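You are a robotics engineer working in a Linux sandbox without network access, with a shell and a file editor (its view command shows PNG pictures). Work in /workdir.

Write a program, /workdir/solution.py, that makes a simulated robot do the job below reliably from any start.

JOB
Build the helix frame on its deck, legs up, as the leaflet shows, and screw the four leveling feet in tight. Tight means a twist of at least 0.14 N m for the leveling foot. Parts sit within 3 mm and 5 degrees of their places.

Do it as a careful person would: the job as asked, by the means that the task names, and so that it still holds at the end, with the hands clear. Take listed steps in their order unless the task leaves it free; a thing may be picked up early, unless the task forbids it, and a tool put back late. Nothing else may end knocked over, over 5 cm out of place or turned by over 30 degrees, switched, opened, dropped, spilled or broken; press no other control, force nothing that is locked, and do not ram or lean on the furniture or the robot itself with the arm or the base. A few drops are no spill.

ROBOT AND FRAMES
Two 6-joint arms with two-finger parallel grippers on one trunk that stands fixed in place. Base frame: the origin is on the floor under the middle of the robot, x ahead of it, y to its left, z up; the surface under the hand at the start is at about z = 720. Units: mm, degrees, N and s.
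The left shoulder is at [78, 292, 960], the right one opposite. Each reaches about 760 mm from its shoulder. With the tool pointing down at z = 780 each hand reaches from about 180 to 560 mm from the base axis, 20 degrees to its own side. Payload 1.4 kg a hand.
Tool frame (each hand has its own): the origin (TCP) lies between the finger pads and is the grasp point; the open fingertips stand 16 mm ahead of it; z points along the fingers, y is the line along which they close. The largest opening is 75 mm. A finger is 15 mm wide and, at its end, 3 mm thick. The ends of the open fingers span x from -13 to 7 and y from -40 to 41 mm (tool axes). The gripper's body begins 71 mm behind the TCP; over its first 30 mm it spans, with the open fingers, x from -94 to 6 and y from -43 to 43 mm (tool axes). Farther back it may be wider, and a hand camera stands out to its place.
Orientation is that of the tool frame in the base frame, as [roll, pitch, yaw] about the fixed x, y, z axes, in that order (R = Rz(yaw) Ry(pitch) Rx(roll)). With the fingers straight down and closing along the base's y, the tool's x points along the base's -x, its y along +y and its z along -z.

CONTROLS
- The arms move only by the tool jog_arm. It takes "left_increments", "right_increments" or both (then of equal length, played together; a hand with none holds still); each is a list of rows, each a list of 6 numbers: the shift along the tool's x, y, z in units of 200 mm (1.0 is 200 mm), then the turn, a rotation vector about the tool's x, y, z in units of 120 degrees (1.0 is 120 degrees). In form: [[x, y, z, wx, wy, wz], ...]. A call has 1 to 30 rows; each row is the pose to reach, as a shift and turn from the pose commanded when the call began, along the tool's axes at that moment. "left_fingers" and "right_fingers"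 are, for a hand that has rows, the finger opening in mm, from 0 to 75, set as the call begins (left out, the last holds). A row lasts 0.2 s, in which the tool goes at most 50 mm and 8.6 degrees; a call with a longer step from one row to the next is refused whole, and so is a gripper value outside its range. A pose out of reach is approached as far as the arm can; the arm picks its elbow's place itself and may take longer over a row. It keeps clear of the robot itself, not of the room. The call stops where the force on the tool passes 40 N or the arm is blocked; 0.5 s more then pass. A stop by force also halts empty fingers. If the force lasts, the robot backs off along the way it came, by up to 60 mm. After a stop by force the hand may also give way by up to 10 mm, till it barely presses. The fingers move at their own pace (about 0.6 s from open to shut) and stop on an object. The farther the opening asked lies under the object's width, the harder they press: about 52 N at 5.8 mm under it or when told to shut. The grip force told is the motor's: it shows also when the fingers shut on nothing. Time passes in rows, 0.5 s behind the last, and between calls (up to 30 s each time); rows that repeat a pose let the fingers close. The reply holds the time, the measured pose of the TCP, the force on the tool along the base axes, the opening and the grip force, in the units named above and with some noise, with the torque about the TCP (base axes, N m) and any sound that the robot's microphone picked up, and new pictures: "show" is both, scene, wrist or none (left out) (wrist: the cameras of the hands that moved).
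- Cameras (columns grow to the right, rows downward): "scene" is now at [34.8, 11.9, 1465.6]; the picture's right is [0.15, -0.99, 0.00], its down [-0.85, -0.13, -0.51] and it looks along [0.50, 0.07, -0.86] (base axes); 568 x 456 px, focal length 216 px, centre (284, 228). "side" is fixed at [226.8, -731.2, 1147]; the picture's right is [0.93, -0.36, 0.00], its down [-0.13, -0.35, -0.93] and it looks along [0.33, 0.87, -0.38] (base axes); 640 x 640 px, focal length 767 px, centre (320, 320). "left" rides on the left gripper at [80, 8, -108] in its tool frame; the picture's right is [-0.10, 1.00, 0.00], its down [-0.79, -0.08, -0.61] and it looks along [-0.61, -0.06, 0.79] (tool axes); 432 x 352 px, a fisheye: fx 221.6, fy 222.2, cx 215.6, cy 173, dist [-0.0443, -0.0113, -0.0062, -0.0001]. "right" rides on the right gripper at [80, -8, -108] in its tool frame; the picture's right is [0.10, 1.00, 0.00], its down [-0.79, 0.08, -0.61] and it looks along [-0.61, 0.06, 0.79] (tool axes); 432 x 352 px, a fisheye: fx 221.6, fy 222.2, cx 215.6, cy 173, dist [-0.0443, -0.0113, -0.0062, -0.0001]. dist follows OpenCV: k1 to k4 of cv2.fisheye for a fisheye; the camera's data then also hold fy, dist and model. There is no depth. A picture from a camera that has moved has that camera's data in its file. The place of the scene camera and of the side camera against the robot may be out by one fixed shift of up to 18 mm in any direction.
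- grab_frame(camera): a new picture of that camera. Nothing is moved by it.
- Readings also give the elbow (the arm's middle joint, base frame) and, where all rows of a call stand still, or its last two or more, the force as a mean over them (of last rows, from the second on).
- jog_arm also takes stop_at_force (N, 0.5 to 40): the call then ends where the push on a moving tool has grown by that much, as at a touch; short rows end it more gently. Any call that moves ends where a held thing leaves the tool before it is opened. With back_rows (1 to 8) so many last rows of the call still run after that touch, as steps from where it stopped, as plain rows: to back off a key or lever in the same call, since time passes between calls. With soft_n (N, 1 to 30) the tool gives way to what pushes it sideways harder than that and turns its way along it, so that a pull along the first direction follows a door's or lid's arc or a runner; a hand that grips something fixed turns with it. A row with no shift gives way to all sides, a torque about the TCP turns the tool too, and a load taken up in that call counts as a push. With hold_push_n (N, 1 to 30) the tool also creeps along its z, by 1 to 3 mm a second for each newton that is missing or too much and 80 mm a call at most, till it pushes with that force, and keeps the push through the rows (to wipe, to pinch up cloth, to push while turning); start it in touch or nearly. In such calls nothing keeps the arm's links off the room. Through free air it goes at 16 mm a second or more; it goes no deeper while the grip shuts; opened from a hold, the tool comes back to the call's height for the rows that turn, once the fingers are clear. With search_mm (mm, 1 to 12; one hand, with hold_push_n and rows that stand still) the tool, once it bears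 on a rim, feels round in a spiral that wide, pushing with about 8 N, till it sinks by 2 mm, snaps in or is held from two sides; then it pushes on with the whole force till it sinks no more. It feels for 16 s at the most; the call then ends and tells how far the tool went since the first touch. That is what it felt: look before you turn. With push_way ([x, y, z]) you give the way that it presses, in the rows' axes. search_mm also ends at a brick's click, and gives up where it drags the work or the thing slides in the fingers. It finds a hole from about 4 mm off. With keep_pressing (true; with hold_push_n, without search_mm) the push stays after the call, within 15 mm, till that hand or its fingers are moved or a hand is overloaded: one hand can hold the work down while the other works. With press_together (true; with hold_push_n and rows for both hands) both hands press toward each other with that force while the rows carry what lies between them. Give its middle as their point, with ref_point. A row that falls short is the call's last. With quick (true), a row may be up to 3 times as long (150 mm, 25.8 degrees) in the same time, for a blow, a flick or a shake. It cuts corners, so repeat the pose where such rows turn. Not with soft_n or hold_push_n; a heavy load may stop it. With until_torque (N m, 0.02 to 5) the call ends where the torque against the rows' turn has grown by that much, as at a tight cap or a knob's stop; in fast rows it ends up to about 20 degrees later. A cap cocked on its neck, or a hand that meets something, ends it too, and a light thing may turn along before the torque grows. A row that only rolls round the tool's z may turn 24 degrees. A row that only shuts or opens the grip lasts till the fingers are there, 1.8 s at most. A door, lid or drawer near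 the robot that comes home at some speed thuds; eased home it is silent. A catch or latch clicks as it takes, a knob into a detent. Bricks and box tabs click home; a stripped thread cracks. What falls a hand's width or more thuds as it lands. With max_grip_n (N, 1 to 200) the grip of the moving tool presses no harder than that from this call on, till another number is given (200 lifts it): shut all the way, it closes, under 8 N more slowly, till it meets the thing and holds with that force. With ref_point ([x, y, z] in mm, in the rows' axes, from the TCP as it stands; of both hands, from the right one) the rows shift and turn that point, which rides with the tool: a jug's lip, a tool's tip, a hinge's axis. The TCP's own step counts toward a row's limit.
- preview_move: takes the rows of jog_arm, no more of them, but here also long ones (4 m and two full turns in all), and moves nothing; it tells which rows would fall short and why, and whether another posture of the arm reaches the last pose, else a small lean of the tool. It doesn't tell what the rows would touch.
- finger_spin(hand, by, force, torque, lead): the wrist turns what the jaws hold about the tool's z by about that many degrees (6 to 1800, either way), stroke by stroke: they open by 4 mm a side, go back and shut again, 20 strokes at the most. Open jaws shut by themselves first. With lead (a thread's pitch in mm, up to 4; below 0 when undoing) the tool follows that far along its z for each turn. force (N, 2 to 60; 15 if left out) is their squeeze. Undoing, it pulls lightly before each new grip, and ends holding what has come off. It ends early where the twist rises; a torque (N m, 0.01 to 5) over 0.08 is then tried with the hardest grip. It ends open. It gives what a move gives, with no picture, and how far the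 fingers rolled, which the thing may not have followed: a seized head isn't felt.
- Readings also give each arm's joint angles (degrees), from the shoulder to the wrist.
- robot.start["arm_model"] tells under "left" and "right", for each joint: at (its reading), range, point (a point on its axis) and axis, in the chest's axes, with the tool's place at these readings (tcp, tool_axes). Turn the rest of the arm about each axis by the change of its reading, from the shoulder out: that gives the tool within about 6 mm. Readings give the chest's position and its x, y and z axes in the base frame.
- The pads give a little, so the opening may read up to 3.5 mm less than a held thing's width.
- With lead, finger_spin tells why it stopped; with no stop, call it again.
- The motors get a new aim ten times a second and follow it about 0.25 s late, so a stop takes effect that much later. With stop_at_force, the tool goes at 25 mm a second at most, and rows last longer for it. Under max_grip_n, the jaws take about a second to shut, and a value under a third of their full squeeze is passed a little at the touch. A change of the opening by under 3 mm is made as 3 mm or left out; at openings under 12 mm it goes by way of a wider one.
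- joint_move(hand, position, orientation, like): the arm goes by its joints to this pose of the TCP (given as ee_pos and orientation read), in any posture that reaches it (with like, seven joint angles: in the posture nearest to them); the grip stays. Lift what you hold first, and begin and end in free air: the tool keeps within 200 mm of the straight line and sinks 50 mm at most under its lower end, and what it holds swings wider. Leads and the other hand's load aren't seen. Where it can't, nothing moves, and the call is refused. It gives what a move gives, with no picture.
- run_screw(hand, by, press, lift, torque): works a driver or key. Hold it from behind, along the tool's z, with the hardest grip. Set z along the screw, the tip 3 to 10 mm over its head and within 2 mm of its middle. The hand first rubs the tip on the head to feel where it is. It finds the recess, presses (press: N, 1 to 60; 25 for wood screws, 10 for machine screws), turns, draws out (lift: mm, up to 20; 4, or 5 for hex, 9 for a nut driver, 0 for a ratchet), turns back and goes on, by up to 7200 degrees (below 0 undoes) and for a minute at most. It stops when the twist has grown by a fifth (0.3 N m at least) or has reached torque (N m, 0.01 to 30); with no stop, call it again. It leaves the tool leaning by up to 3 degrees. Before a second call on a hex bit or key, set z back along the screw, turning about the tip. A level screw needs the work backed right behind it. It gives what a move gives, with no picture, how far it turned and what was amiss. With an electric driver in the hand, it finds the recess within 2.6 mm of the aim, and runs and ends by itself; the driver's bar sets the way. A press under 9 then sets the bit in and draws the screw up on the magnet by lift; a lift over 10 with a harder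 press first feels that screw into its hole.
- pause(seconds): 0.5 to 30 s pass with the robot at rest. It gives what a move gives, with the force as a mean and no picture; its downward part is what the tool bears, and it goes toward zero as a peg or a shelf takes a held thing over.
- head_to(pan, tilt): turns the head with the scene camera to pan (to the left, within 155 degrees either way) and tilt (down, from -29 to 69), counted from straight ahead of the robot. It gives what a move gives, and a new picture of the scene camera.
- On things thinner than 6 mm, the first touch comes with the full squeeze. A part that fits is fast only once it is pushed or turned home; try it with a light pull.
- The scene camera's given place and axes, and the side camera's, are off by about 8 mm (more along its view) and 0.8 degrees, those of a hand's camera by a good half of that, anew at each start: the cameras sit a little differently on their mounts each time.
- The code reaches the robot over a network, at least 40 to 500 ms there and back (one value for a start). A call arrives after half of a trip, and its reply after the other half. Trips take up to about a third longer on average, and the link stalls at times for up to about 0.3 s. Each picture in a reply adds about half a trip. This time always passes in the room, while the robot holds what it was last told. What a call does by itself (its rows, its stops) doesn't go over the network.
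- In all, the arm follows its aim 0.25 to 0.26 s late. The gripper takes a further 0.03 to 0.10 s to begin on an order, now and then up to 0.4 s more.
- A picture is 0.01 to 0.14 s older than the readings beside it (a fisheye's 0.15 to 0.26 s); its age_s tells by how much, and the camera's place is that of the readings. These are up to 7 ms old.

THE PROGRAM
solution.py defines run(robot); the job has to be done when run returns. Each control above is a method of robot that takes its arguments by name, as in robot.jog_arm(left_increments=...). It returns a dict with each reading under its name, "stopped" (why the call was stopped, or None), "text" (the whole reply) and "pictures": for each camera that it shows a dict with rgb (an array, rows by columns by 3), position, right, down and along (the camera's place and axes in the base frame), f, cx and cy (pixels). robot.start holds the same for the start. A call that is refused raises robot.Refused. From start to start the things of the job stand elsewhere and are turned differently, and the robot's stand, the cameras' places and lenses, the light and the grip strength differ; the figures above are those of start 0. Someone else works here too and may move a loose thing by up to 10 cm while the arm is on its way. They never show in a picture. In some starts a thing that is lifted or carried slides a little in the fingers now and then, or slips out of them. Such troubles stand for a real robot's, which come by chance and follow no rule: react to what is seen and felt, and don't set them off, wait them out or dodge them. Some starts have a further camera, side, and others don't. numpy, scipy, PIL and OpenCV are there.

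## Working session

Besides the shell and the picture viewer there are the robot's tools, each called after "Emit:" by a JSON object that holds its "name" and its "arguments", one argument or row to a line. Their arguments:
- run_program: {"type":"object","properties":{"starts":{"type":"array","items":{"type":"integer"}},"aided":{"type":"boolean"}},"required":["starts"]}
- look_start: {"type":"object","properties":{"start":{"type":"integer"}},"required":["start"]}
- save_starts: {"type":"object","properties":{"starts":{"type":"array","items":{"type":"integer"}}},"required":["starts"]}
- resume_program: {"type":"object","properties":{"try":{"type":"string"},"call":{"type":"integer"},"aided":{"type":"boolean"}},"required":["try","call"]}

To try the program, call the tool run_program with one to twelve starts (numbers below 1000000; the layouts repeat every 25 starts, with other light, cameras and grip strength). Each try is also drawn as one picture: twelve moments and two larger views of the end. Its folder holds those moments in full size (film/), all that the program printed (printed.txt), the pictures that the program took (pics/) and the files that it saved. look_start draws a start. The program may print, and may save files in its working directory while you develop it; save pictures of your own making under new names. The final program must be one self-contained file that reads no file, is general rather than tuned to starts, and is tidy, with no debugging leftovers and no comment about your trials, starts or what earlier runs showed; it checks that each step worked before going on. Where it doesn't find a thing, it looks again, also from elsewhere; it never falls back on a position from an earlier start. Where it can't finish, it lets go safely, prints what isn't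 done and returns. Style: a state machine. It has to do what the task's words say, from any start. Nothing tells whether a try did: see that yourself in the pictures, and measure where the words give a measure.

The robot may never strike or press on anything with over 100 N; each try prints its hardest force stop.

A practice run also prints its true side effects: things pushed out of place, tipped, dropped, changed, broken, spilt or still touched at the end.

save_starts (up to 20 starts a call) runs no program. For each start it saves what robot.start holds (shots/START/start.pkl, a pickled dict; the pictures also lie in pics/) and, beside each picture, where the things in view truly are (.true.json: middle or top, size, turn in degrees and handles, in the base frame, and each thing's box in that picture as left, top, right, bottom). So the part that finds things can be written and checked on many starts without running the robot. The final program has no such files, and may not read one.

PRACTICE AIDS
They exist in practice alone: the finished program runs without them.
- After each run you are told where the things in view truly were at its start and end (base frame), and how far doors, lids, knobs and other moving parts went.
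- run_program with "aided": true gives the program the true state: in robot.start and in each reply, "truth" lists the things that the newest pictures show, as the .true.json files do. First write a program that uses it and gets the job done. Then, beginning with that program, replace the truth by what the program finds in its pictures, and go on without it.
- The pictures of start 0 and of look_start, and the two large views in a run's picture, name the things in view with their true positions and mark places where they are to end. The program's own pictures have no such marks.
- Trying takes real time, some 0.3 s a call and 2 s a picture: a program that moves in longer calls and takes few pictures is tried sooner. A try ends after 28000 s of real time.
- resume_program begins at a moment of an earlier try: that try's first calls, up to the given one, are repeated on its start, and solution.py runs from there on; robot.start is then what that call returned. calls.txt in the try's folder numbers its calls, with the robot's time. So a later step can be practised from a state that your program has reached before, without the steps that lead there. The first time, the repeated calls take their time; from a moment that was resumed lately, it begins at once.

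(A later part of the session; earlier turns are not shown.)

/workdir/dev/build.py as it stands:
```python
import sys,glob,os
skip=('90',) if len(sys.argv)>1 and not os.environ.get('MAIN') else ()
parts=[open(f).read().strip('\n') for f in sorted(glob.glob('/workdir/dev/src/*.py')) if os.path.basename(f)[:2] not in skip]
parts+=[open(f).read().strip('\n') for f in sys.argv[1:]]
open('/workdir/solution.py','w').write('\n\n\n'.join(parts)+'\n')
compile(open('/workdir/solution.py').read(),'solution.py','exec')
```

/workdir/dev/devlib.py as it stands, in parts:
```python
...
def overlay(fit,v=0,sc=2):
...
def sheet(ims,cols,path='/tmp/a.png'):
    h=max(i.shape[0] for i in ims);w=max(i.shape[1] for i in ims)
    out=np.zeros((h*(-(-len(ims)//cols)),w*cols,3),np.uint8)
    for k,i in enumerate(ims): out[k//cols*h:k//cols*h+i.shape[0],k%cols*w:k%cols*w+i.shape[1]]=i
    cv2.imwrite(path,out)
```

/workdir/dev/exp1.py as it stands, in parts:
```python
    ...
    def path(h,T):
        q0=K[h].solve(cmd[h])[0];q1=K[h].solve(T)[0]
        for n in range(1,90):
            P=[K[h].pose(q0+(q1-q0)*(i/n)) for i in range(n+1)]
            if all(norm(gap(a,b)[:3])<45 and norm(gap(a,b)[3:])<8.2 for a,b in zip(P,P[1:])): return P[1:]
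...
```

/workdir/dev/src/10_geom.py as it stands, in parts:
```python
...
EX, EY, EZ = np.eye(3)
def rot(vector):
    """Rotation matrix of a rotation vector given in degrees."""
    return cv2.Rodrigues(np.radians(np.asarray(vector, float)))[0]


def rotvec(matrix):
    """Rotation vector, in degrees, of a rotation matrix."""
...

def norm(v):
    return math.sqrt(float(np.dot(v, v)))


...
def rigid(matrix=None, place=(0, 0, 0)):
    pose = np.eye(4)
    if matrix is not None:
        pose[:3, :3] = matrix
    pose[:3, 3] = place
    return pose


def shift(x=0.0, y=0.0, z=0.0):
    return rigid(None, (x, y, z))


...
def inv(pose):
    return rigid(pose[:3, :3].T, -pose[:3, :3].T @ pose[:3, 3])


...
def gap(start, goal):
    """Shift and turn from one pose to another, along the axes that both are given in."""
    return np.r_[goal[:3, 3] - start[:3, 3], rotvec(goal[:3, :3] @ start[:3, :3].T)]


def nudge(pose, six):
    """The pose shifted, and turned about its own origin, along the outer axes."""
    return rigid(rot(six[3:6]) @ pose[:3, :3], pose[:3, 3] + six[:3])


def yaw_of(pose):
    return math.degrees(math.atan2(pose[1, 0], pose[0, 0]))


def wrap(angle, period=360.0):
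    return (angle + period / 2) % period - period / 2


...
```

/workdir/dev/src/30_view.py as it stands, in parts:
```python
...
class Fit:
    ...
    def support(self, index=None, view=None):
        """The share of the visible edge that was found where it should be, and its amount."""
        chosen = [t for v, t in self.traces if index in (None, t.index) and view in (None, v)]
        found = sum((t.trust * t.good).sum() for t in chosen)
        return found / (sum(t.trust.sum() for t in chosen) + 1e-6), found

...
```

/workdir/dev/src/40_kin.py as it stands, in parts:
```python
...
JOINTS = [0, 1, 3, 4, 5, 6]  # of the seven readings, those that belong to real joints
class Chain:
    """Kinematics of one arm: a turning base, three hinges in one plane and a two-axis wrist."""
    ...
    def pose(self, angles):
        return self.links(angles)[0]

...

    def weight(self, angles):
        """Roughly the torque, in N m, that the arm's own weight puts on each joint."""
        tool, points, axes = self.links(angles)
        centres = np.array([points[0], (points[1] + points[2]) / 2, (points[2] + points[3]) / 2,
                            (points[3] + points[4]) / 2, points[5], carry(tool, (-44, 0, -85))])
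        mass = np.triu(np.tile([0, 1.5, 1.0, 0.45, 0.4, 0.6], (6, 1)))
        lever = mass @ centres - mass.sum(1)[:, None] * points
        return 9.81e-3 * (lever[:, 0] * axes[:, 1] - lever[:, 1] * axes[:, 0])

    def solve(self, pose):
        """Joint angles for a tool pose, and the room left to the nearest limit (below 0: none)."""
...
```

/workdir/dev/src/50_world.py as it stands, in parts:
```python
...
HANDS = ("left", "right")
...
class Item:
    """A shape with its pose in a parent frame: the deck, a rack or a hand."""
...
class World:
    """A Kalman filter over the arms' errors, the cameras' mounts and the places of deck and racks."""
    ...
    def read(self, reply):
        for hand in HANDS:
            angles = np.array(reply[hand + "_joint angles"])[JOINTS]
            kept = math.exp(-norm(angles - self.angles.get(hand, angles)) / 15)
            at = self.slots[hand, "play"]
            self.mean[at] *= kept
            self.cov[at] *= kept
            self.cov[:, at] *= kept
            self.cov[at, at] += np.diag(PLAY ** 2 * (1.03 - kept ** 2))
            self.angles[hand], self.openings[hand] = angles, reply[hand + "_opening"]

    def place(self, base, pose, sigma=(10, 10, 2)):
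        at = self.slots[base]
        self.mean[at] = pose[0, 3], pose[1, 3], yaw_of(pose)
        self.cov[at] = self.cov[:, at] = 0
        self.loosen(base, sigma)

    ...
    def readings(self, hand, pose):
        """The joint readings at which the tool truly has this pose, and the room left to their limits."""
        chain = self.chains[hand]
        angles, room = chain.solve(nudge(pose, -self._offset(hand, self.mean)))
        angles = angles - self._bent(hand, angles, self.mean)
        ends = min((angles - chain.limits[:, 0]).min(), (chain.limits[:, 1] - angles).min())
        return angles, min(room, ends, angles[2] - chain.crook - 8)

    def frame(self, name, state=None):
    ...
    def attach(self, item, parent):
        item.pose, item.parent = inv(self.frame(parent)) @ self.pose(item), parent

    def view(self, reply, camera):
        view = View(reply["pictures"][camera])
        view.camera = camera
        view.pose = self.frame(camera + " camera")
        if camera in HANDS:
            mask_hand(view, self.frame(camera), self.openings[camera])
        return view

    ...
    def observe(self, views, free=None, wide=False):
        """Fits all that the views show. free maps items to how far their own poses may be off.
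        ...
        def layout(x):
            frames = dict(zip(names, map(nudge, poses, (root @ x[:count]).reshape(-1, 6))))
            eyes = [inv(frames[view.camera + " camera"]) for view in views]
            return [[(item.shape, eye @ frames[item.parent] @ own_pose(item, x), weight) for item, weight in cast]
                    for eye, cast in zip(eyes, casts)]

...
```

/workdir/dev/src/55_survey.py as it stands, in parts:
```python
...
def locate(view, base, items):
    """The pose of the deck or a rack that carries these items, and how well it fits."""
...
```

```bash
cd /workdir/dev; python3 - <<'E'
from devlib import *
def rpy(o): return rot((0,0,o[2]))@rot((0,o[1],0))@rot((o[0],0,0))
for s in (6,18):
    st=pickle.load(open(f'../shots/{s}/start.pkl','rb'));log=pickle.load(open(f'../runs/005_start{s}/log.pkl','rb'))
    K={h:Chain(st['arm_model'][h],np.array(st['chest position'])) for h in HANDS}
    E=[];F=[]
    for h,r in log[1:]:
        T=rigid(rpy(r[h+'_orientation']),r[h+'_ee_pos']);q=np.array(r[h+'_joint angles'])[JOINTS]
        E.append(np.r_[gap(K[h].pose(q),T),K[h].solve(T)[0]-q])
    E=np.array(E)
    for sl in (slice(0,14),slice(14,28)): print(E[sl].mean(0),'\n',E[sl].std(0))
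print(st['arm_model']['left']['range'])
E
```

```text
[-0.14 -0.03  0.18 -0.02 -0.    0.    0.01 -0.04  0.02  0.01 -0.02  0.01] 
 [0.18 0.18 0.18 0.04 0.05 0.05 0.04 0.04 0.06 0.06 0.04 0.03]
[-0.03 -0.2   0.05 -0.   -0.   -0.02 -0.02 -0.04  0.04 -0.    0.   -0.  ] 
 [0.17 0.23 0.26 0.06 0.05 0.04 0.04 0.05 0.05 0.05 0.06 0.04]
[-0.02  0.02 -0.02  0.   -0.   -0.02  0.01 -0.    0.01 -0.01 -0.    0.  ] 
 [0.2  0.23 0.18 0.05 0.04 0.06 0.03 0.05 0.05 0.05 0.05 0.05]
[ 0.03  0.17  0.03  0.01  0.02  0.02  0.01  0.04 -0.07  0.03 -0.02 -0.  ] 
 [0.2  0.28 0.26 0.06 0.04 0.06 0.03 0.04 0.08 0.07 0.04 0.05]
[[-148.0, 173.0], [-88.0, 118.0], [0.0, 0.0], [2.0, 175.0], [-88.0, 88.0], [2.0, 178.0], [-118.0, 118.0]]
```

```bash
cd /workdir/dev; python3 - <<'E'
import re
p='src/50_world.py';s=open(p).read()
s=s.replace('''        for hand in HANDS:
            angles = np.array(reply[hand + "_joint angles"])[JOINTS]
''','''        for hand in HANDS:
            angles = self.chains[hand].sharpen(np.array(reply[hand + "_joint angles"])[JOINTS],
                                               rigid(from_euler(reply[hand + "_orientation"]), reply[hand + "_ee_pos"]))
''')
open(p,'w').write(s)
p='src/40_kin.py';s=open(p).read()
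s=s.replace('''    def weight(self''','''    def sharpen(self, angles, pose):
        """The coarsely rounded joint readings, refined by the tool's pose as read."""
        jacobian = self.jacobian(angles)
        return angles + np.linalg.solve(jacobian.T @ jacobian + np.eye(6), jacobian.T @ gap(self.pose(angles), pose))

    def weight(self''')
open(p,'w').write(s)
p='src/10_geom.py';s=open(p).read()
s=s.replace('''def norm(v)''','''def from_euler(angles):
    return rot(angles[2] * EZ) @ rot(angles[1] * EY) @ rot(angles[0] * EX)


def to_euler(m):
    return np.degrees([math.atan2(m[2, 1], m[2, 2]), -math.asin(np.clip(m[2, 0], -1, 1)), math.atan2(m[1, 0], m[0, 0])])


def norm(v)''')
s=s.replace('''def yaw_of''','''def between(start, goal, share):
    return nudge(start, gap(start, goal) * share)


def yaw_of''')
open(p,'w').write(s)
E
cat > src/60_arm.py <<'E'
# ---------------------------------------------------------------- moving an arm

BAND = np.array([0.3, 1.3, 0.9, 0.6, 0.3, 0.4])  # degrees by which friction lets each joint stay behind


class Arm:
    """Sends rows to one arm, and keeps track of the joint angles that its motors aim at."""

    def __init__(self, robot, world, hand):
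        self.robot, self.world, self.hand = robot, world, hand
        self.chain = world.chains[hand]
        self.aim = world.angles[hand]
        self.reply = robot.start

    @property
    def angles(self):
        return self.world.angles[self.hand]

    @property
    def tool(self):
        return self.world.tool(self.hand)

    @property
    def opening(self):
        return self.world.openings[self.hand]

    def take(self, reply):
        self.reply = reply
        self.world.read(reply)
        if reply["stopped"]:
            self.aim = self.angles
        return reply

    def jump(self, angles):
        """A free move by the joints, after which the aim is known exactly."""
        pose, self.aim = self.chain.pose(angles), angles
        return self.take(self.robot.joint_move(
            hand=self.hand, position=pose[:3, 3].tolist(), orientation=to_euler(pose[:3, :3]).tolist(),
            like=np.insert(angles, 2, 0).tolist()))

    def rows(self, aims):
        back = inv(self.chain.pose(self.aim))
        steps = [back @ self.chain.pose(aim) for aim in aims]
        return [[*(step[:3, 3] / 200).tolist(), *(rotvec(step[:3, :3]) / 120).tolist()] for step in steps]

    def spaced(self, aims, pace=44.0):
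        """The aims, with more between them wherever a step would be too long."""
        out, last = [], self.aim
        for aim in aims:
            for count in itertools.count(1):
                poses = [self.chain.pose(q) for q in np.linspace(last, aim, count + 1)]
                steps = np.array([gap(a, b) for a, b in zip(poses, poses[1:])]).reshape(-1, 2, 3)
                if (np.linalg.norm(steps, axis=2) < (pace, 8.2)).all():
                    break
            out += list(np.linspace(last, aim, count + 1)[1:])
            last = aim
        return out

    def play(self, aims, fingers=None, pace=44.0, show=None, **options):
        aims = self.spaced(aims, pace)
        if fingers is not None:
            options[self.hand + "_fingers"] = float(fingers)
        for first in range(0, len(aims), 30):
            part = aims[first:first + 30]
            if show and first + 30 >= len(aims):
                options["show"] = show
            options[self.hand + "_increments"], self.aim = self.rows(part), part[-1]
            if self.take(self.robot.jog_arm(**options))["stopped"]:
                break
        return self.reply

    def shaken(self, angles, count=10, size=1.8):
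        """Aims that swing ever less about these angles, so that friction leaves no joint behind."""
        side = np.where(angles >= self.angles, 1, -1) * BAND * size
        return [angles + side * (1 - k / count) * (-1) ** k for k in range(count + 1)]

    def line(self, goal, step=12.0):
        """Aims along the straight way from where the tool is meant to be to a pose."""
        start = self.world.tool(self.hand, self.aim)
        way = gap(start, goal)
        count = max(1, math.ceil(max(norm(way[:3]) / step, norm(way[3:]) / 6)))
        return [self.world.readings(self.hand, nudge(start, way * (k + 1) / count))[0] for k in range(count)]

    def settle(self, goal, **options):
        angles = self.world.readings(self.hand, goal)[0]
        reply = self.play(self.shaken(angles), **options)
        self.aim = self.aim + 0.7 * (self.angles - self.aim)
        return reply

    def grip(self, opening, **options):
        return self.play([self.aim] * 3, fingers=opening, **options)
E
cat > rec.py <<'E'
import pickle as _pk, time as _tm
class Recorder:
    """dev only: logs every call and reply"""
    def __init__(self, robot):
        self._r=robot; self.start=robot.start; self.Refused=robot.Refused; self.f=open('rec.pkl','wb'); self.n=0
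        _pk.dump(('start',{},self.slim(robot.start)),self.f); self.f.flush()
    def slim(self,r):
        r=dict(r)
        if r.get('pictures'):
            r['pictures']={c:dict(p,rgb=cv2.imencode('.png',np.ascontiguousarray(p['rgb']))[1]) for c,p in r['pictures'].items()}
        return r
    def __getattr__(self,name):
        def call(**k):
            r=getattr(self._r,name)(**k); self.n+=1
            _pk.dump((name,k,self.slim(r)),self.f); self.f.flush(); return r
        return call
_LOG=open('log.txt','a') if not globals().get('OFFLINE') else None
def log(*a):
    np.set_printoptions(precision=2,suppress=True,linewidth=200)
    print(*a,file=_LOG,flush=True)
E
cat >> devlib.py <<'E'
def records(run):
    import glob
    d=run if os.path.isdir(str(run)) else glob.glob(f'/workdir/runs/{run}*')[0]
    out=[];f=open(d+'/rec.pkl','rb')
    while True:
        try: n,k,r=pickle.load(f)
        except Exception: break
        for p in (r.get('pictures') or {}).values(): p['rgb']=cv2.imdecode(p['rgb'],1)
        out.append((n,k,r))
    return out
E
cat > expbase.py <<'E'
def kit():
    return {'deck':[Item('deck',DECK,'deck',np.eye(4))],
     'joist rack':[Item('rack',JOIST_RACK,'joist rack',np.eye(4))]+[Item(k,JOISTS[k],'joist rack',b) for k,b in JOIST_BERTHS],
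     'leg rack':[Item('rack',LEG_RACK,'leg rack',np.eye(4))]+[Item('leg',LEG,'leg rack',b) for b in LEG_BERTHS]}
def down(p,yaw=0,pitch=0): return rigid(rot((0,0,yaw))@rot((0,180-pitch,0)),p)
class X:
    def __init__(s,robot):
        s.robot=robot=Recorder(robot);s.W=W=World(robot.start);s.A={h:Arm(robot,W,h) for h in HANDS}
        for h,y in(('left',310),('right',-390)): s.A[h].jump(W.readings(h,down((270,y,980)))[0])
        v=W.view(robot.grab_frame(camera='scene'),'scene');s.K=kit()
        for b,items in s.K.items():
            P,sc=locate(v,b,items);W.place(b,P,(14,14,2));W.items+=items
        W.observe([v])
    def look(s,h,free=None,wide=False,r=None):
        r=r or s.A[h].reply
        if h not in (r.get('pictures') or {}): r=s.robot.grab_frame(camera=h)
        b=inv(s.W.frame('deck'))@s.W.tool(h);v=s.W.view(r,h);f=s.W.observe([v],free,wide)
        log(s.robot.n,'look',h,f.sound,np.round(f.support(),2),'innov',gap(b,inv(s.W.frame('deck'))@s.W.tool(h)),[(i.kind,round(f.share[i],2),int(f.amount[i])) for i in free or {}])
        return f
    def go(s,h,T,**k):
        q,room=s.W.readings(h,T)
        if room<0: log('NO ROOM',room,T[:3,3])
        return s.A[h].play([q,q],**k)
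    def say(s,h,tag,ref=None):
        a=s.A[h];r=a.reply
        log(s.robot.n,tag,'t',r['clock'],'F',r[h+'_contact_force'],'M',r[h+'_torque'],'open',r[h+'_opening'],r[h+'_grasp_force'],'lag',a.aim-a.angles,'err',None if ref is None else gap(ref,a.tool),r['stopped'] or '')
        extra=[l for l in r['text'].split('\n') if not l.startswith(('left','right','clock','chest','head'))]
        if extra: log('   ',extra)
E
cat > exp2.py <<'E'
def run(robot):
    x=X(robot);W=x.W;h='left';a=x.A[h]
    D=lambda:W.frame('deck')
    for p,yaw in(((0,100,0),-60),((-20,200,0),-20)):
        x.go(h,down(D()[:3,3]+p+170*EZ,yaw),show='wrist');x.look(h,wide=True)
    J=x.K['joist rack'][1:]
    if abs(wrap(yaw_of(D())+90))>90: W.mean[W.slots['deck']][2]+=180
    for n,(j,row) in enumerate(zip(J[:3],(0,-105,105))):
        G=down((-20,0,-3))
        x.go(h,shift(z=70)@W.pose(j)@G,fingers=30,show='wrist');x.look(h)
        a.settle(shift(z=35)@W.pose(j)@G,show='wrist');x.look(h,{j:np.array([3,1,.5,.5,.3,.5])})
        T=W.pose(j)@G
        a.play(a.line(T));a.settle(T,show='wrist');x.look(h);x.say(h,'at joist',W.pose(j)@G)
        a.grip(0,show='wrist');x.say(h,'gripped',W.pose(j)@G);W.attach(j,h)
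        a.play(a.line(shift(z=70)@a.tool),show='wrist');x.say(h,'lifted')
        log('inhand',gap(inv(G),j.pose))
        x.look(h,{j:np.array([2,1,2,1,1,1])},wide=True);log('inhand',gap(inv(G),j.pose))
        seat=lambda up:D()@shift(0,row,FRAME_TOP+up)
        tool=lambda up:seat(up)@inv(j.pose)
        x.go(h,tool(70),show='wrist');x.look(h,{j:np.array([.5,.3,.5,.3,.3,.3])});log('inhand',gap(inv(G),j.pose))
        a.play(a.line(tool(20)))
        for k in range(3):
            a.settle(tool(16 if k==0 else 13),show='wrist');x.look(h,{j:np.array([.5,.3,.5,.3,.3,.3])});log('joist vs seat',twistof(inv(seat(0))@W.pose(j)))
        if n==0:
            a.play([a.aim]*2,hold_push_n=15,search_mm=4,show='wrist');a.aim=a.angles
        else:
            qs=[]
            for k in range(20):
                q=W.readings(h,tool(13-k))[0];qs.append(q+BAND*1.0*(-1)**k)
            a.play(qs+[q],show='wrist')
        x.say(h,'pushed',tool(0));x.look(h,{j:np.array([1,.5,1,.5,.5,.5])});log('joist vs seat',twistof(inv(seat(0))@W.pose(j)))
        if n>0 and (inv(seat(0))@W.pose(j))[2,3]>2:
            a.play([a.aim]*2,hold_push_n=15,search_mm=4,show='wrist');a.aim=a.angles
            x.say(h,'pushed2',tool(0));x.look(h,{j:np.array([1,.5,1,.5,.5,.5])});log('joist vs seat',twistof(inv(seat(0))@W.pose(j)))
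        a.grip(30);W.attach(j,'deck');x.say(h,'open')
        a.play(a.line(shift(z=80)@a.tool),show='wrist');x.look(h,{j:np.array([2,2,2,2,1,1])});log('joist vs seat',twistof(inv(seat(0))@W.pose(j)))
def twistof(T): return gap(np.eye(4),T)
E
python3 build.py rec.py expbase.py exp2.py
```

```text
(no output)
```

Emit:
{"name": "run_program", "arguments": {
  "starts": [6,18]
}}

```text
start 6: the program ran to its end; ended at 155 s after 48 calls; force stops 0; side effects: none; picture: runs/006_start6/film.png
truly, at the start (base frame, mm): frame deck middle [447.0, 3.0, 740.0], turned -91.0 degrees; long joist middle [433.0, 293.0, 751.0], turned 1.0 degrees; cross joist middle [431.0, 419.0, 755.0], turned 1.0 degrees; long joist middle [434.0, 251.0, 751.0], turned 1.0 degrees; cross joist middle [432.0, 377.0, 755.0], turned 1.0 degrees; long joist middle [435.0, 209.0, 751.0], turned 1.0 degrees; cross joist middle [433.0, 335.0, 755.0], turned 1.0 degrees; frame leg middle [311.0, -347.0, 776.0], turned -91.0 degrees; frame leg middle [381.0, -348.0, 776.0], turned -91.0 degrees; frame leg middle [451.0, -350.0, 776.0], turned -91.0 degrees; frame leg middle [521.0, -352.0, 776.0], turned -91.0 degrees; leveling foot middle [331.0, -297.0, 739.0], turned -134.0 degrees; leveling foot middle [324.0, -202.0, 739.0], turned 55.0 degrees; leveling foot middle [538.0, -193.0, 733.0], turned -175.0 degrees; leveling foot middle [485.0, -208.0, 739.0], turned 142.0 degrees; leg rack middle [418.0, -299.0, 731.0], turned -91.0 degrees
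truly, at the end (base frame, mm): frame deck middle [449.0, 3.0, 740.0], turned -92.0 degrees; long joist middle [512.0, 31.0, 752.0], turned -92.0 degrees; cross joist middle [431.0, 419.0, 755.0], turned 1.0 degrees; long joist middle [345.0, 6.0, 745.0], turned -92.0 degrees; cross joist middle [432.0, 377.0, 755.0], turned 1.0 degrees; long joist middle [428.0, 4.0, 733.0], turned -92.0 degrees; cross joist middle [433.0, 335.0, 755.0], turned 1.0 degrees; frame leg middle [311.0, -347.0, 776.0], turned -91.0 degrees; frame leg middle [381.0, -348.0, 776.0], turned -91.0 degrees; frame leg middle [451.0, -350.0, 776.0], turned -91.0 degrees; frame leg middle [521.0, -352.0, 776.0], turned -91.0 degrees; leveling foot middle [331.0, -297.0, 739.0], turned -134.0 degrees; leveling foot middle [324.0, -202.0, 739.0], turned 55.0 degrees; leveling foot middle [538.0, -193.0, 733.0], turned -175.0 degrees; leveling foot middle [485.0, -208.0, 739.0], turned 142.0 degrees; helix frame leaflet middle [740.0, 4.0, 853.0], turned -96.0 degrees

start 18: the program ran to its end; ended at 149 s after 48 calls; force stops 0; side effects: none; picture: runs/006_start18/film.png
truly, at the start (base frame, mm): frame deck middle [390.0, 50.0, 740.0], turned -90.0 degrees; long joist middle [371.0, 359.0, 751.0], turned -5.0 degrees; cross joist middle [382.0, 485.0, 755.0], turned -5.0 degrees; long joist middle [368.0, 318.0, 751.0], turned -5.0 degrees; cross joist middle [378.0, 443.0, 755.0], turned -5.0 degrees; long joist middle [364.0, 276.0, 751.0], turned -5.0 degrees; cross joist middle [375.0, 401.0, 755.0], turned -5.0 degrees; frame leg middle [279.0, -315.0, 776.0], turned -87.0 degrees; frame leg middle [349.0, -312.0, 776.0], turned -87.0 degrees; frame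 leg middle [419.0, -308.0, 776.0], turned -87.0 degrees; frame leg middle [488.0, -305.0, 776.0], turned -87.0 degrees; leveling foot middle [275.0, -245.0, 739.0], turned -72.0 degrees; leveling foot middle [408.0, -155.0, 733.0], turned 29.0 degrees; leveling foot middle [363.0, -265.0, 739.0], turned -28.0 degrees; leveling foot middle [479.0, -178.0, 739.0], turned 138.0 degrees; joist rack middle [373.0, 380.0, 734.0], turned -95.0 degrees
truly, at the end (base frame, mm): frame deck middle [389.0, 50.0, 740.0], turned -90.0 degrees; long joist middle [494.0, 51.0, 745.0], turned -90.0 degrees; cross joist middle [381.0, 483.0, 755.0], turned -5.0 degrees; long joist middle [284.0, 50.0, 745.0], turned -90.0 degrees; cross joist middle [378.0, 441.0, 755.0], turned -5.0 degrees; long joist middle [370.0, 50.0, 733.0], turned -90.0 degrees; cross joist middle [375.0, 400.0, 755.0], turned -5.0 degrees; frame leg middle [279.0, -315.0, 776.0], turned -87.0 degrees; frame leg middle [349.0, -312.0, 776.0], turned -87.0 degrees; frame leg middle [419.0, -308.0, 776.0], turned -87.0 degrees; frame leg middle [488.0, -305.0, 776.0], turned -87.0 degrees; leveling foot middle [275.0, -245.0, 739.0], turned -72.0 degrees; leveling foot middle [408.0, -155.0, 733.0], turned 29.0 degrees; leveling foot middle [363.0, -265.0, 739.0], turned -28.0 degrees; leveling foot middle [479.0, -178.0, 739.0], turned 138.0 degrees; helix frame leaflet middle [706.0, 88.0, 853.0], turned -96.0 degrees
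```

```bash
cd /workdir/runs; cat 006_start18/log.txt | cut -c1-330
```

```text
4 look left True [  0.99 866.85] innov [-4.35  7.07  6.1  -0.43  1.25  1.54] []
5 look left True [   1.   1421.09] innov [ 1.6   0.44 -1.45 -0.19 -0.26 -0.33] []
6 look left True [   0.99 1401.97] innov [ 0.78  0.9  -0.34  0.01 -0.3  -0.49] []
7 look left True [   0.96 1228.99] innov [-0.54  0.21 -0.09  0.03 -0.1   0.47] [('long', np.float64(0.94), 134)]
9 look left True [  0.92 989.64] innov [-0.23 -0.44  0.07 -0.21 -0.09  0.08] []
9 at joist t 20.0 F [1.4, -0.2, -0.7] M [-0.02, 0.02, 0.0] open 30.0 0.1 lag [-0.07  0.03  0.05 -0.02 -0.   -0.11] err [ 0.37 -1.34  0.88 -0.09  0.07  0.21] 
10 gripped t 21.5 F [0.5, 0.7, -0.2] M [0.0, 0.01, -0.03] open 8.1 59.9 lag [-0.02 -0.01  0.08 -0.14 -0.1  -0.09] err [ 0.09 -0.75  0.91  0.02  0.18  0.23] 
11 lifted t 23.3 F [-1.5, 0.3, -1.7] M [0.01, -0.06, 0.01] open 8.1 59.9 lag [ 0.15 -0.76 -0.84  0.8   0.03  0.03] err None 
inhand [ 0.15  0.66  0.84  0.   -0.18  0.23]
11 look left True [   0.99 1195.38] innov [ 0.47  0.79 -2.43  0.24 -0.05 -0.  ] [('long', np.float64(0.89), 47)]
inhand [ 0.14 -0.25  1.42 -0.04 -0.53  0.05]
12 look left True [  0.99 523.25] innov [-0.37  0.95 -0.3   0.5   0.17  0.22] [('long', np.float64(1.0), 53)]
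inhand [ 0.14 -0.28  1.43 -0.04 -0.55  0.05]
14 look left True [  1.   424.73] innov [-0.01 -1.09 -1.33  0.02  0.29 -0.13] [('long', np.float64(1.0), 53)]
joist vs seat [-1.59 -1.61 12.57 -0.21  0.23 -0.11]
15 look left True [  0.98 417.92] innov [-0.34 -0.24 -0.34 -0.04  0.08  0.01] [('long', np.float64(1.0), 53)]
joist vs seat [-0.35 -1.14 12.2  -0.11  0.14 -0.31]
16 look left True [  0.99 415.87] innov [-0.51  0.64 -0.22  0.07 -0.01  0.04] [('long', np.float64(1.0), 53)]
joist vs seat [-0.83 -2.08 10.45 -0.28  0.37 -0.16]
17 pushed t 55.9 F [-2.6, 1.8, 8.2] M [-0.13, -0.02, -0.11] open 8.1 60.3 lag [0. 0. 0. 0. 0. 0.] err [ 1.18 -2.69  4.05  2.52 -1.99  0.71] 
    ['the left tool went since the first touch: [-1.0, 0.2, -0.7]']
17 look left True [  1.   404.12] innov [-0.74  0.04  1.57  0.13  0.38 -0.19] [('long', np.float64(1.0), 55)]
joist vs seat [1.97 1.39 4.24 2.16 2.71 0.27]
18 open t 57.3 F [-0.6, 0.0, 0.8] M [0.06, -0.02, -0.04] open 30.0 0.5 lag [-0.11 -2.09  0.44  1.53  2.11 -0.08] err None 
19 look left True [  0.78 533.29] innov [ 0.75 -0.5  -2.77  0.13  0.1   0.05] [('long', np.float64(0.21), 31)]
joist vs seat [ 8.7  -3.   -9.81  0.58  1.06 -2.11]
20 look left True [   0.87 1039.03] innov [ 0.93 -0.09 -0.17 -0.12 -0.47 -0.15] []
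21 look left True [  0.84 829.78] innov [ 0.53  0.27  0.19  0.   -0.24  0.11] [('long', np.float64(0.65), 53)]
23 look left True [  0.85 809.69] innov [ 0.03  0.29 -0.4   0.03 -0.11  0.04] []
23 at joist t 68.9 F [-0.3, 0.1, 0.1] M [-0.03, 0.01, -0.02] open 30.0 0.0 lag [ 0.03 -0.63  0.08  0.4   0.33  0.08] err [  0.77  -2.52 -10.43  -1.2    0.45  -0.13] 
24 gripped t 70.5 F [-0.4, 0.0, -0.3] M [0.0, 0.0, -0.01] open 8.4 60.6 lag [-0.06 -0.69  0.12  0.45 -0.17  0.09] err [  1.06  -1.48 -10.61  -0.69   0.44  -0.23] 
25 lifted t 72.2 F [-0.8, -0.6, -2.5] M [0.0, -0.01, -0.03] open 8.1 59.8 lag [ 0.02 -1.12 -1.35  1.72 -0.   -0.03] err None 
inhand [  1.27   1.3  -10.76  -0.72  -0.39  -0.23]
25 look left True [  0.88 986.81] innov [-0.8   0.63 -0.86  0.08 -0.23  0.06] [('long', np.float64(0.45), 21)]
inhand [  1.27   1.24 -10.77  -0.72  -0.37  -0.42]
26 look left True [  0.57 257.71] innov [ 0.04  1.25 -0.36  0.21  0.34  0.1 ] [('long', np.float64(0.34), 16)]
inhand [  1.27   1.54 -10.66  -0.73  -0.43   0.01]
28 look left True [  0.61 248.09] innov [-1.    0.09 -0.05  0.07  0.27 -0.07] [('long', np.float64(0.78), 36)]
joist vs seat [ 0.3  -0.42 27.23  0.22 -0.1  -0.47]
29 look left True [  0.61 247.36] innov [-0.27 -0.27  0.34  0.08  0.07 -0.03] [('long', np.float64(0.68), 32)]
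joist vs seat [ 0.54  0.06 26.51  0.14  0.41 -0.39]
30 look left True [  0.58 231.24] innov [ 0.21 -0.17  0.42  0.06  0.05 -0.07] [('long', np.float64(0.57), 27)]
joist vs seat [ 0.29  0.56 26.17  0.3   0.44 -0.22]
31 pushed t 91.2 F [-2.2, -0.5, 36.9] M [-0.01, 0.3, -0.04] open 8.1 60.2 lag [-0.65  3.08  2.13 -6.93 -1.57 -0.55] err [-1.41  2.71 20.54  2.27 -0.17 -0.14] 
31 look left False [ 0.13 51.72] innov [0. 0. 0. 0. 0. 0.] [('long', np.float64(0.5), 24)]
joist vs seat [-2.2  -1.49 19.79  0.18  2.27 -0.14]
32 pushed2 t 108.2 F [0.1, 0.3, 8.3] M [0.06, 0.09, -0.05] open 8.1 60.0 lag [0. 0. 0. 0. 0. 0.] err [ 1.97 -0.48 26.44  1.65 -0.1   0.78] 
    ['the left tool went since the first touch: [0.2, 0.1, -0.6]']
32 look left True [  0.62 247.08] innov [-0.41 -0.27 -0.45 -0.09  0.25 -0.23] [('long', np.float64(0.76), 37)]
joist vs seat [ 0.48  1.88 25.18  0.04  1.86  0.66]
33 open t 109.7 F [0.1, 1.0, 2.1] M [0.1, -0.01, 0.0] open 30.0 0.0 lag [ 0.01 -0.7  -0.21  2.78  0.57 -0.  ] err None 
34 look left True [  0.76 537.9 ] innov [ 0.45  0.23 -1.78  0.01  0.29 -0.1 ] [('long', np.float64(0.95), 145)]
joist vs seat [ 7.39  2.33 18.45  0.99 -0.22  0.76]
35 look left True [  0.87 961.2 ] innov [-0.33  0.31  0.41 -0.01 -0.24 -0.33] []
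36 look left True [  0.82 768.46] innov [-0.33  0.31 -0.11  0.13 -0.49  0.32] [('long', np.float64(0.64), 75)]
38 look left True [  0.85 690.18] innov [ 0.89  0.06 -0.2   0.02 -0.24 -0.04] []
38 at joist t 121.7 F [0.3, 0.2, -0.1] M [0.02, 0.03, -0.01] open 30.0 0.0 lag [-0.04 -0.55  0.12  0.33  0.21 -0.03] err [ 1.84 -3.56 -8.78 -0.97  0.22 -0.07] 
39 gripped t 123.2 F [-0.6, 0.6, 0.1] M [0.0, 0.0, 0.04] open 8.4 60.2 lag [-0.02 -0.52  0.09  0.38 -0.2  -0.02] err [ 1.64 -2.26 -8.69 -0.54  0.26 -0.07] 
40 lifted t 125.0 F [-0.5, -0.6, -2.5] M [0.01, -0.04, -0.01] open 8.4 60.4 lag [ 0.02 -1.12 -0.87  1.11 -0.03 -0.08] err None 
inhand [ 1.86  2.03 -8.78 -0.56 -0.22 -0.07]
40 look left True [  0.8  778.29] innov [-1.06  0.39 -0.36  0.08 -0.17 -0.03] [('long', np.float64(0.92), 46)]
inhand [ 1.82 -0.03 -9.1  -0.59 -0.46 -0.29]
41 look left False [  0.52 301.82] innov [0. 0. 0. 0. 0. 0.] [('long', np.float64(1.0), 49)]
inhand [ 1.82 -0.03 -9.1  -0.59 -0.46 -0.29]
43 look left True [  0.56 272.94] innov [-0.34 -2.59  1.58 -0.13  0.28 -0.08] [('long', np.float64(1.0), 49)]
joist vs seat [ 3.92 -1.96 32.3   0.36 -0.23  0.1 ]
44 look left False [  0.53 258.4 ] innov [0. 0. 0. 0. 0. 0.] [('long', np.float64(1.0), 49)]
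joist vs seat [ 3.63 -1.43 31.12  0.59 -0.3   0.08]
45 look left False [  0.5  242.49] innov [0. 0. 0. 0. 0. 0.] [('long', np.float64(1.0), 49)]
joist vs seat [ 3.12 -1.22 30.22  0.49 -0.35  0.02]
46 pushed t 145.0 F [-0.2, -1.7, 11.5] M [-0.19, 0.07, 0.06] open 8.4 60.2 lag [ 0.12 -1.1   2.7  -2.4  -0.22  0.17] err [ 1.46  1.23 -3.72  0.57  0.54 -0.04] 
46 look left False [  0.47 200.87] innov [0. 0. 0. 0. 0. 0.] [('long', np.float64(1.0), 50)]
joist vs seat [-1.1   1.57 -3.91 -0.54  0.58 -0.04]
47 open t 146.9 F [0.1, -0.4, 0.5] M [0.02, 0.02, -0.01] open 30.3 0.0 lag [ 0.02 -0.91  3.07 -2.91 -0.24 -0.08] err None 
48 look left True [  0.58 381.84] innov [ 1.19  0.09 -1.51  0.15  0.03 -0.14] [('long', np.float64(0.84), 107)]
joist vs seat [-0.19  0.02 -0.26 -0.57  0.4  -0.02]
```

View /workdir/runs/006_start18/film.png

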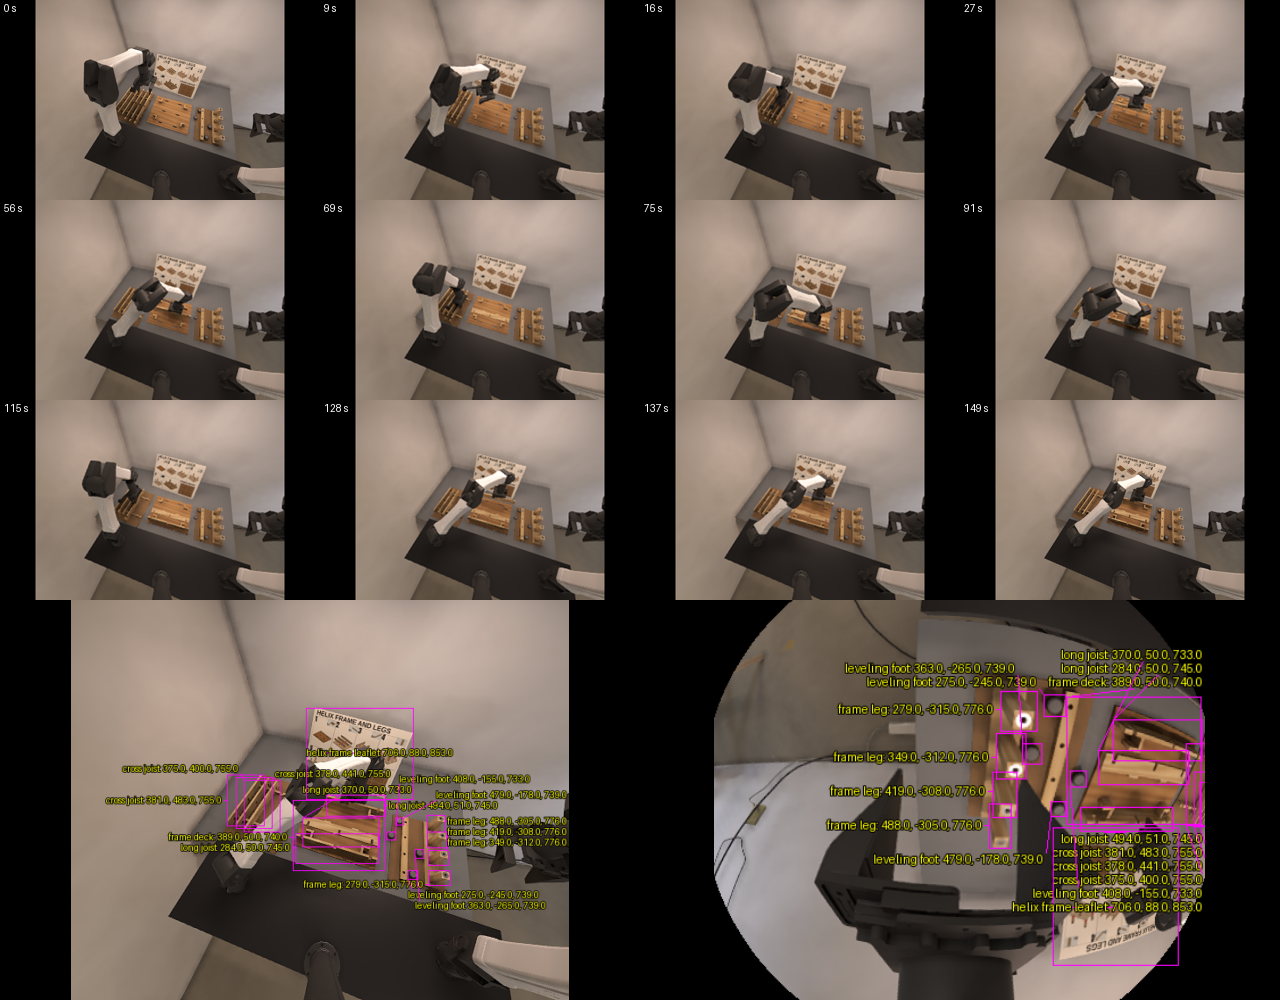

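```bash
cd /workdir/dev; python3 - <<'E'
from devlib import *
R=records('006_start18')
st=R[0][2];K=Chain(st['arm_model']['left'],np.array(st['chest position']))
cmd=None
for i,(n,k,r) in enumerate(R):
    if n=='joint_move' and k['hand']=='left': cmd=rigid(from_euler(k['orientation']),k['position'])
    if n=='jog_arm':
        row=np.array(k['left_increments'][-1]);cmd=cmd@rigid(rot(row[3:]*120),row[:3]*200)
        T=rigid(from_euler(r['left_orientation']),r['left_ee_pos'])
        print(i,len(k['left_increments']),[a for a in k if 'incr' not in a],gap(cmd,T).round(1),(K.solve(T)[0]-K.solve(cmd)[0]).round(1))
ims=[cv2.putText(R[i][2]['pictures']['left']['rgb'][:,:,::-1].copy(),str(i),(10,30),0,1,(0,255,0),2) for i in (9,11,16,17,21,23,25,30,31,32,34,46)]
sheet(ims,4)
E
```

```text
4 9 ['show'] [-3.4  0.6  2.3 -0.4  0.5  0.4] [-0.1 -0.6  0.3  0.5 -0.6  0.3]
5 6 ['show'] [-2.   1.  -2.1  0.8  1.2 -0.8] [ 0.2  0.9 -0.5  1.   0.5 -0.6]
6 3 ['left_fingers', 'show'] [-0.9  1.4 -1.4  0.5  1.  -0.5] [ 0.   0.9 -0.7  0.9  0.4 -0.5]
7 12 ['show'] [-1.1  0.8 -0.6  0.1  0.4 -0.1] [-0.1  0.2 -0.   0.2  0.1 -0.1]
8 3 [] [ 2.5  0.6  5.6  0.1 -0.2  0.4] [-0.1 -0.7 -0.7  1.2  0.1  0.2]
9 11 ['show'] [ 0.1 -1.   0.4  0.1  0.1  0.1] [ 0.2  0.  -0.2  0.2  0.1  0.3]
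10 3 ['left_fingers', 'show'] [-0.2 -0.4  0.4  0.2  0.2  0.1] [ 0.1  0.1 -0.2  0.3  0.2  0.2]
11 6 ['show'] [-3.7  0.4 -6.5  0.1  0.9  0.1] [-0.   0.9  0.7 -0.6  0.   0.1]
12 12 ['show'] [-1.7  0.2  0.3 -0.7 -0.1  0.6] [-0.1 -0.8  1.2 -0.9 -0.5  0.5]
13 5 [] [ 0.4 -0.8  5.4 -0.4 -0.4  0.7] [-0.  -0.8  0.   0.3 -0.   0.7]
14 12 ['show'] [-0.2  1.1 -2.2  0.   0.3  0.1] [-0.2  0.3  0.1 -0.1 -0.2 -0.1]
15 11 ['show'] [-0.8  0.6 -2.   0.1  0.3 -0.2] [-0.   0.3 -0.   0.1 -0.1 -0.2]
16 12 ['show'] [-3.2  0.9 -4.1  0.4  0.6 -0.3] [ 0.2  0.5  0.3 -0.  -0.  -0.1]
17 2 ['hold_push_n', 'search_mm', 'show'] [ -0.2  -2.4 -11.    2.6  -1.7   0.7] [ 1.4  2.2 -0.7 -1.1  3.2  2. ]
18 3 ['left_fingers'] [ -3.2  -9.  -25.7   1.1  -0.2   0.6] [ 1.5  4.3 -1.1 -2.6  1.   2.1]
19 6 ['show'] [ -5.4  -9.2 -42.8   1.1   0.4   0.3] [ 1.6  4.9  2.1 -6.   0.6  1.9]
20 12 ['left_fingers', 'show'] [ -6.1 -11.7 -36.8   0.5   1.   -0.7] [ 2.3  3.9  4.3 -7.3  0.6  1.7]
21 11 ['show'] [ -5.2 -12.8 -33.3   0.1   0.2   0.2] [ 2.1  4.   3.5 -7.4  0.1  2.3]
22 2 [] [ -1.9 -14.8 -28.2  -0.6  -0.2  -0. ] [ 2.2  3.7  2.5 -6.4 -0.6  2.2]
23 11 ['show'] [ -3.8 -12.4 -33.3  -0.3   0.1   0.1] [ 2.   4.5  2.9 -7.3 -0.2  2.1]
24 3 ['left_fingers', 'show'] [ -3.5 -11.4 -33.5   0.2   0.1  -0. ] [ 2.1  4.5  2.9 -7.4  0.3  2. ]
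25 6 ['show'] [ -8.3 -11.9 -40.8   0.    0.7   0.2] [ 2.   3.3  6.1 -8.8  0.1  2.2]
26 12 ['show'] [ -5.5 -11.9 -33.1  -0.5   0.2   0.4] [ 1.6  4.3  2.1 -6.7 -0.5  2.1]
27 5 [] [ -3.  -13.8 -22.6  -0.4  -0.3   0.2] [ 1.8  4.1 -0.4 -4.3  0.   1.9]
28 11 ['show'] [ -3.6 -13.5 -19.   -0.3  -0.2   0.1] [ 1.8  3.7 -0.7 -3.4  0.1  1.9]
29 12 ['show'] [ -2.8 -13.9  -9.    0.2  -0.3  -0.2] [ 1.9  2.8 -2.  -0.8  0.4  1.8]
30 12 ['show'] [ -2.  -13.7   0.    0.5  -0.5  -0.2] [ 2.   1.7 -2.8  1.1  0.7  1.8]
31 21 ['show'] [ -3.4 -10.8  22.8   2.7  -0.6  -0.2] [ 2.5 -1.  -4.7  7.4  2.1  2.3]
32 2 ['hold_push_n', 'search_mm', 'show'] [  0.1 -13.9  28.9   2.1  -0.5   0.7] [ 2.1 -1.4 -5.9  8.6  1.7  2.8]
33 3 ['left_fingers'] [  3.7 -21.2  22.7   0.3  -1.2   0.7] [ 2.1 -0.7 -5.7  5.8  1.2  2.8]
34 7 ['show'] [ -0.8 -19.5   7.1   1.3   0.3   0.1] [ 2.3  3.  -6.2  4.3  0.7  2.4]
35 12 ['left_fingers', 'show'] [ -1.6 -20.2  12.2   0.2   0.8  -0.7] [ 3.5 -2.  -0.1  2.7  0.3  2.8]
36 11 ['show'] [ -0.4 -21.1  14.2  -0.1   0.2  -0.1] [ 3.4 -2.8  0.4  2.4 -0.   3.3]
37 2 [] [  2.8 -21.8  18.9  -0.6  -0.5  -0.1] [ 3.4 -3.6  0.2  3.  -0.5  3.3]
38 11 ['show'] [  0.7 -21.3  13.6  -0.1   0.1   0.1] [ 3.5 -2.6  0.4  2.4 -0.   3.6]
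39 3 ['left_fingers', 'show'] [  0.5 -20.   13.7   0.3   0.2   0.1] [ 3.5 -2.7  0.4  2.4  0.4  3.6]
40 6 ['show'] [ -3.2 -21.1   7.4  -0.    1.    0.2] [ 3.5 -1.4  0.3  2.   0.2  3.6]
41 12 ['show'] [  1.8 -25.6  16.9  -1.1  -0.6   0.5] [  2.1   3.9 -11.5   6.5  -0.5   2.7]
42 5 [] [  1.1 -24.6  26.5  -0.5  -0.2   0.4] [  2.2   2.3 -10.7   8.   -0.3   2.6]
43 13 ['show'] [  1.5 -24.6  30.4  -0.4  -0.5   0.4] [  2.2   1.7 -10.5   8.2  -0.    2.7]
44 13 ['show'] [  0.1 -27.2  44.2  -0.6  -0.9   0.4] [ 2.6 -0.4 -9.7  8.9  0.   2.9]
45 13 ['show'] [ -0.2 -29.5  56.   -0.9  -1.2   0.4] [ 2.8 -1.9 -9.4  9.8 -0.   3.2]
46 21 ['show'] [  1.7 -27.6  53.3  -0.2  -0.5   0.3] [  2.6  -1.4 -10.   10.8   0.1   2.9]
47 3 ['left_fingers'] [  1.5 -28.5  56.5  -0.2  -0.6   0.5] [  2.7  -1.6 -10.2  11.2   0.2   3.2]
48 8 ['show'] [ -3.2 -21.3   2.1   0.3   0.6   0.2] [ 2.2  4.5 -9.2  5.4 -0.1  2.4]
```

View /tmp/a.png

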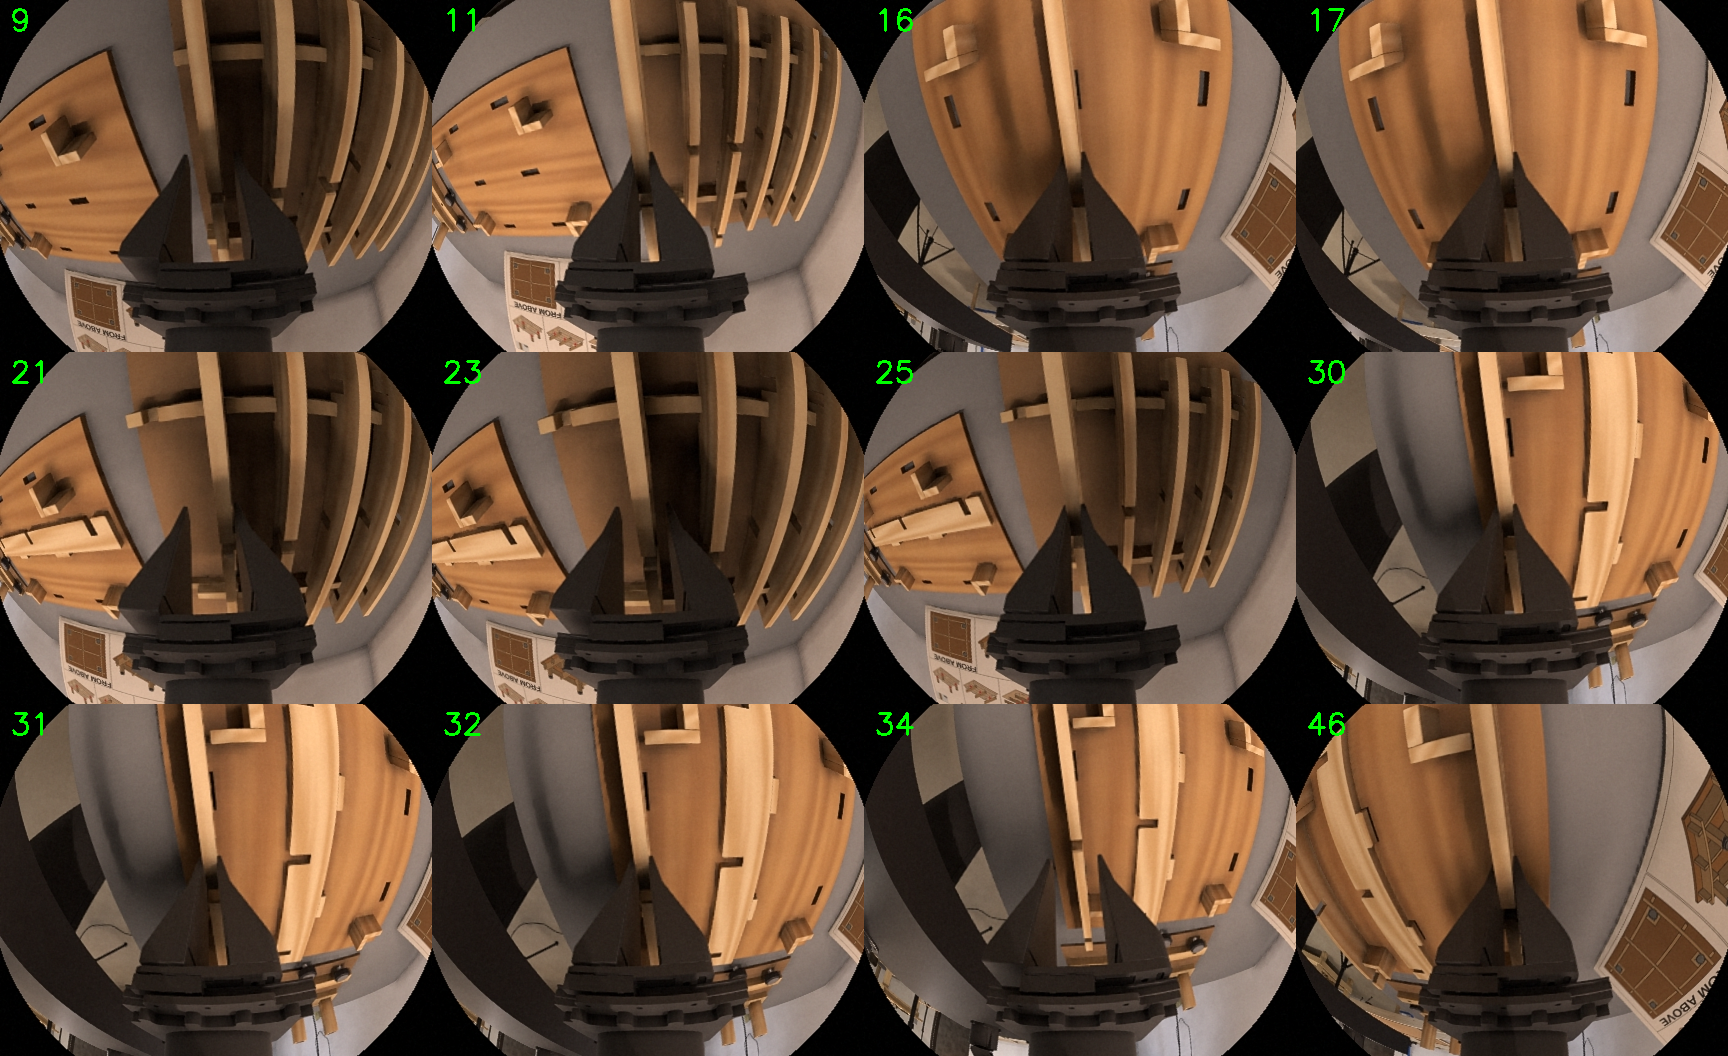

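```bash
cd /workdir/dev; python3 -c "import mujoco" ; cat > replay.py <<'E'
"""python3 replay.py RUN files... : run the experiment offline on recorded replies. exposes FITS {call: fit}"""
from devlib import *
import devlib,builtins
class Done(Exception): pass
class Fake:
    class Refused(Exception): pass
    def __init__(s,R): s.R=R;s.start=R[0][2];s.n=0
    def __getattr__(s,name):
        def call(**k):
            s.n+=1
            if s.n>=len(s.R) or s.R[s.n][0]!=name: raise Done(f'{s.n} {name}')
            return s.R[s.n][2]
        return call
def replay(run,files,upto=None,quiet=True):
    R=records(run)[:upto];g=devlib.__dict__;g['OFFLINE']=True
    for f in files: exec(compile(open(f).read(),f,'exec'),g)
    g['Recorder']=lambda r:r
    g['log']=(lambda *a:None) if quiet else print
    robot=Fake(R);fits={};orig=World.observe
    def observe(self,*a,**k):
        f=orig(self,*a,**k);fits.setdefault(robot.n,[]).append(f);f.frozen=f.layout(f.x);f.layout=lambda x,z=f.frozen:z;g['WORLD']=self;return f
    World.observe=observe
    try: g['run'](robot)
    except Done as e: print('replay ended',e)
    World.observe=orig
    return R,fits
E
python3 - <<'E'
from replay import *
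R,F=replay('006_start18',['rec.py','expbase.py','exp2.py'])
sheet([overlay(F[i][-1],0,2)[:520,100:760] for i in (16,21,23,25,30,45)],3)
E
```

```text
(no output)
```

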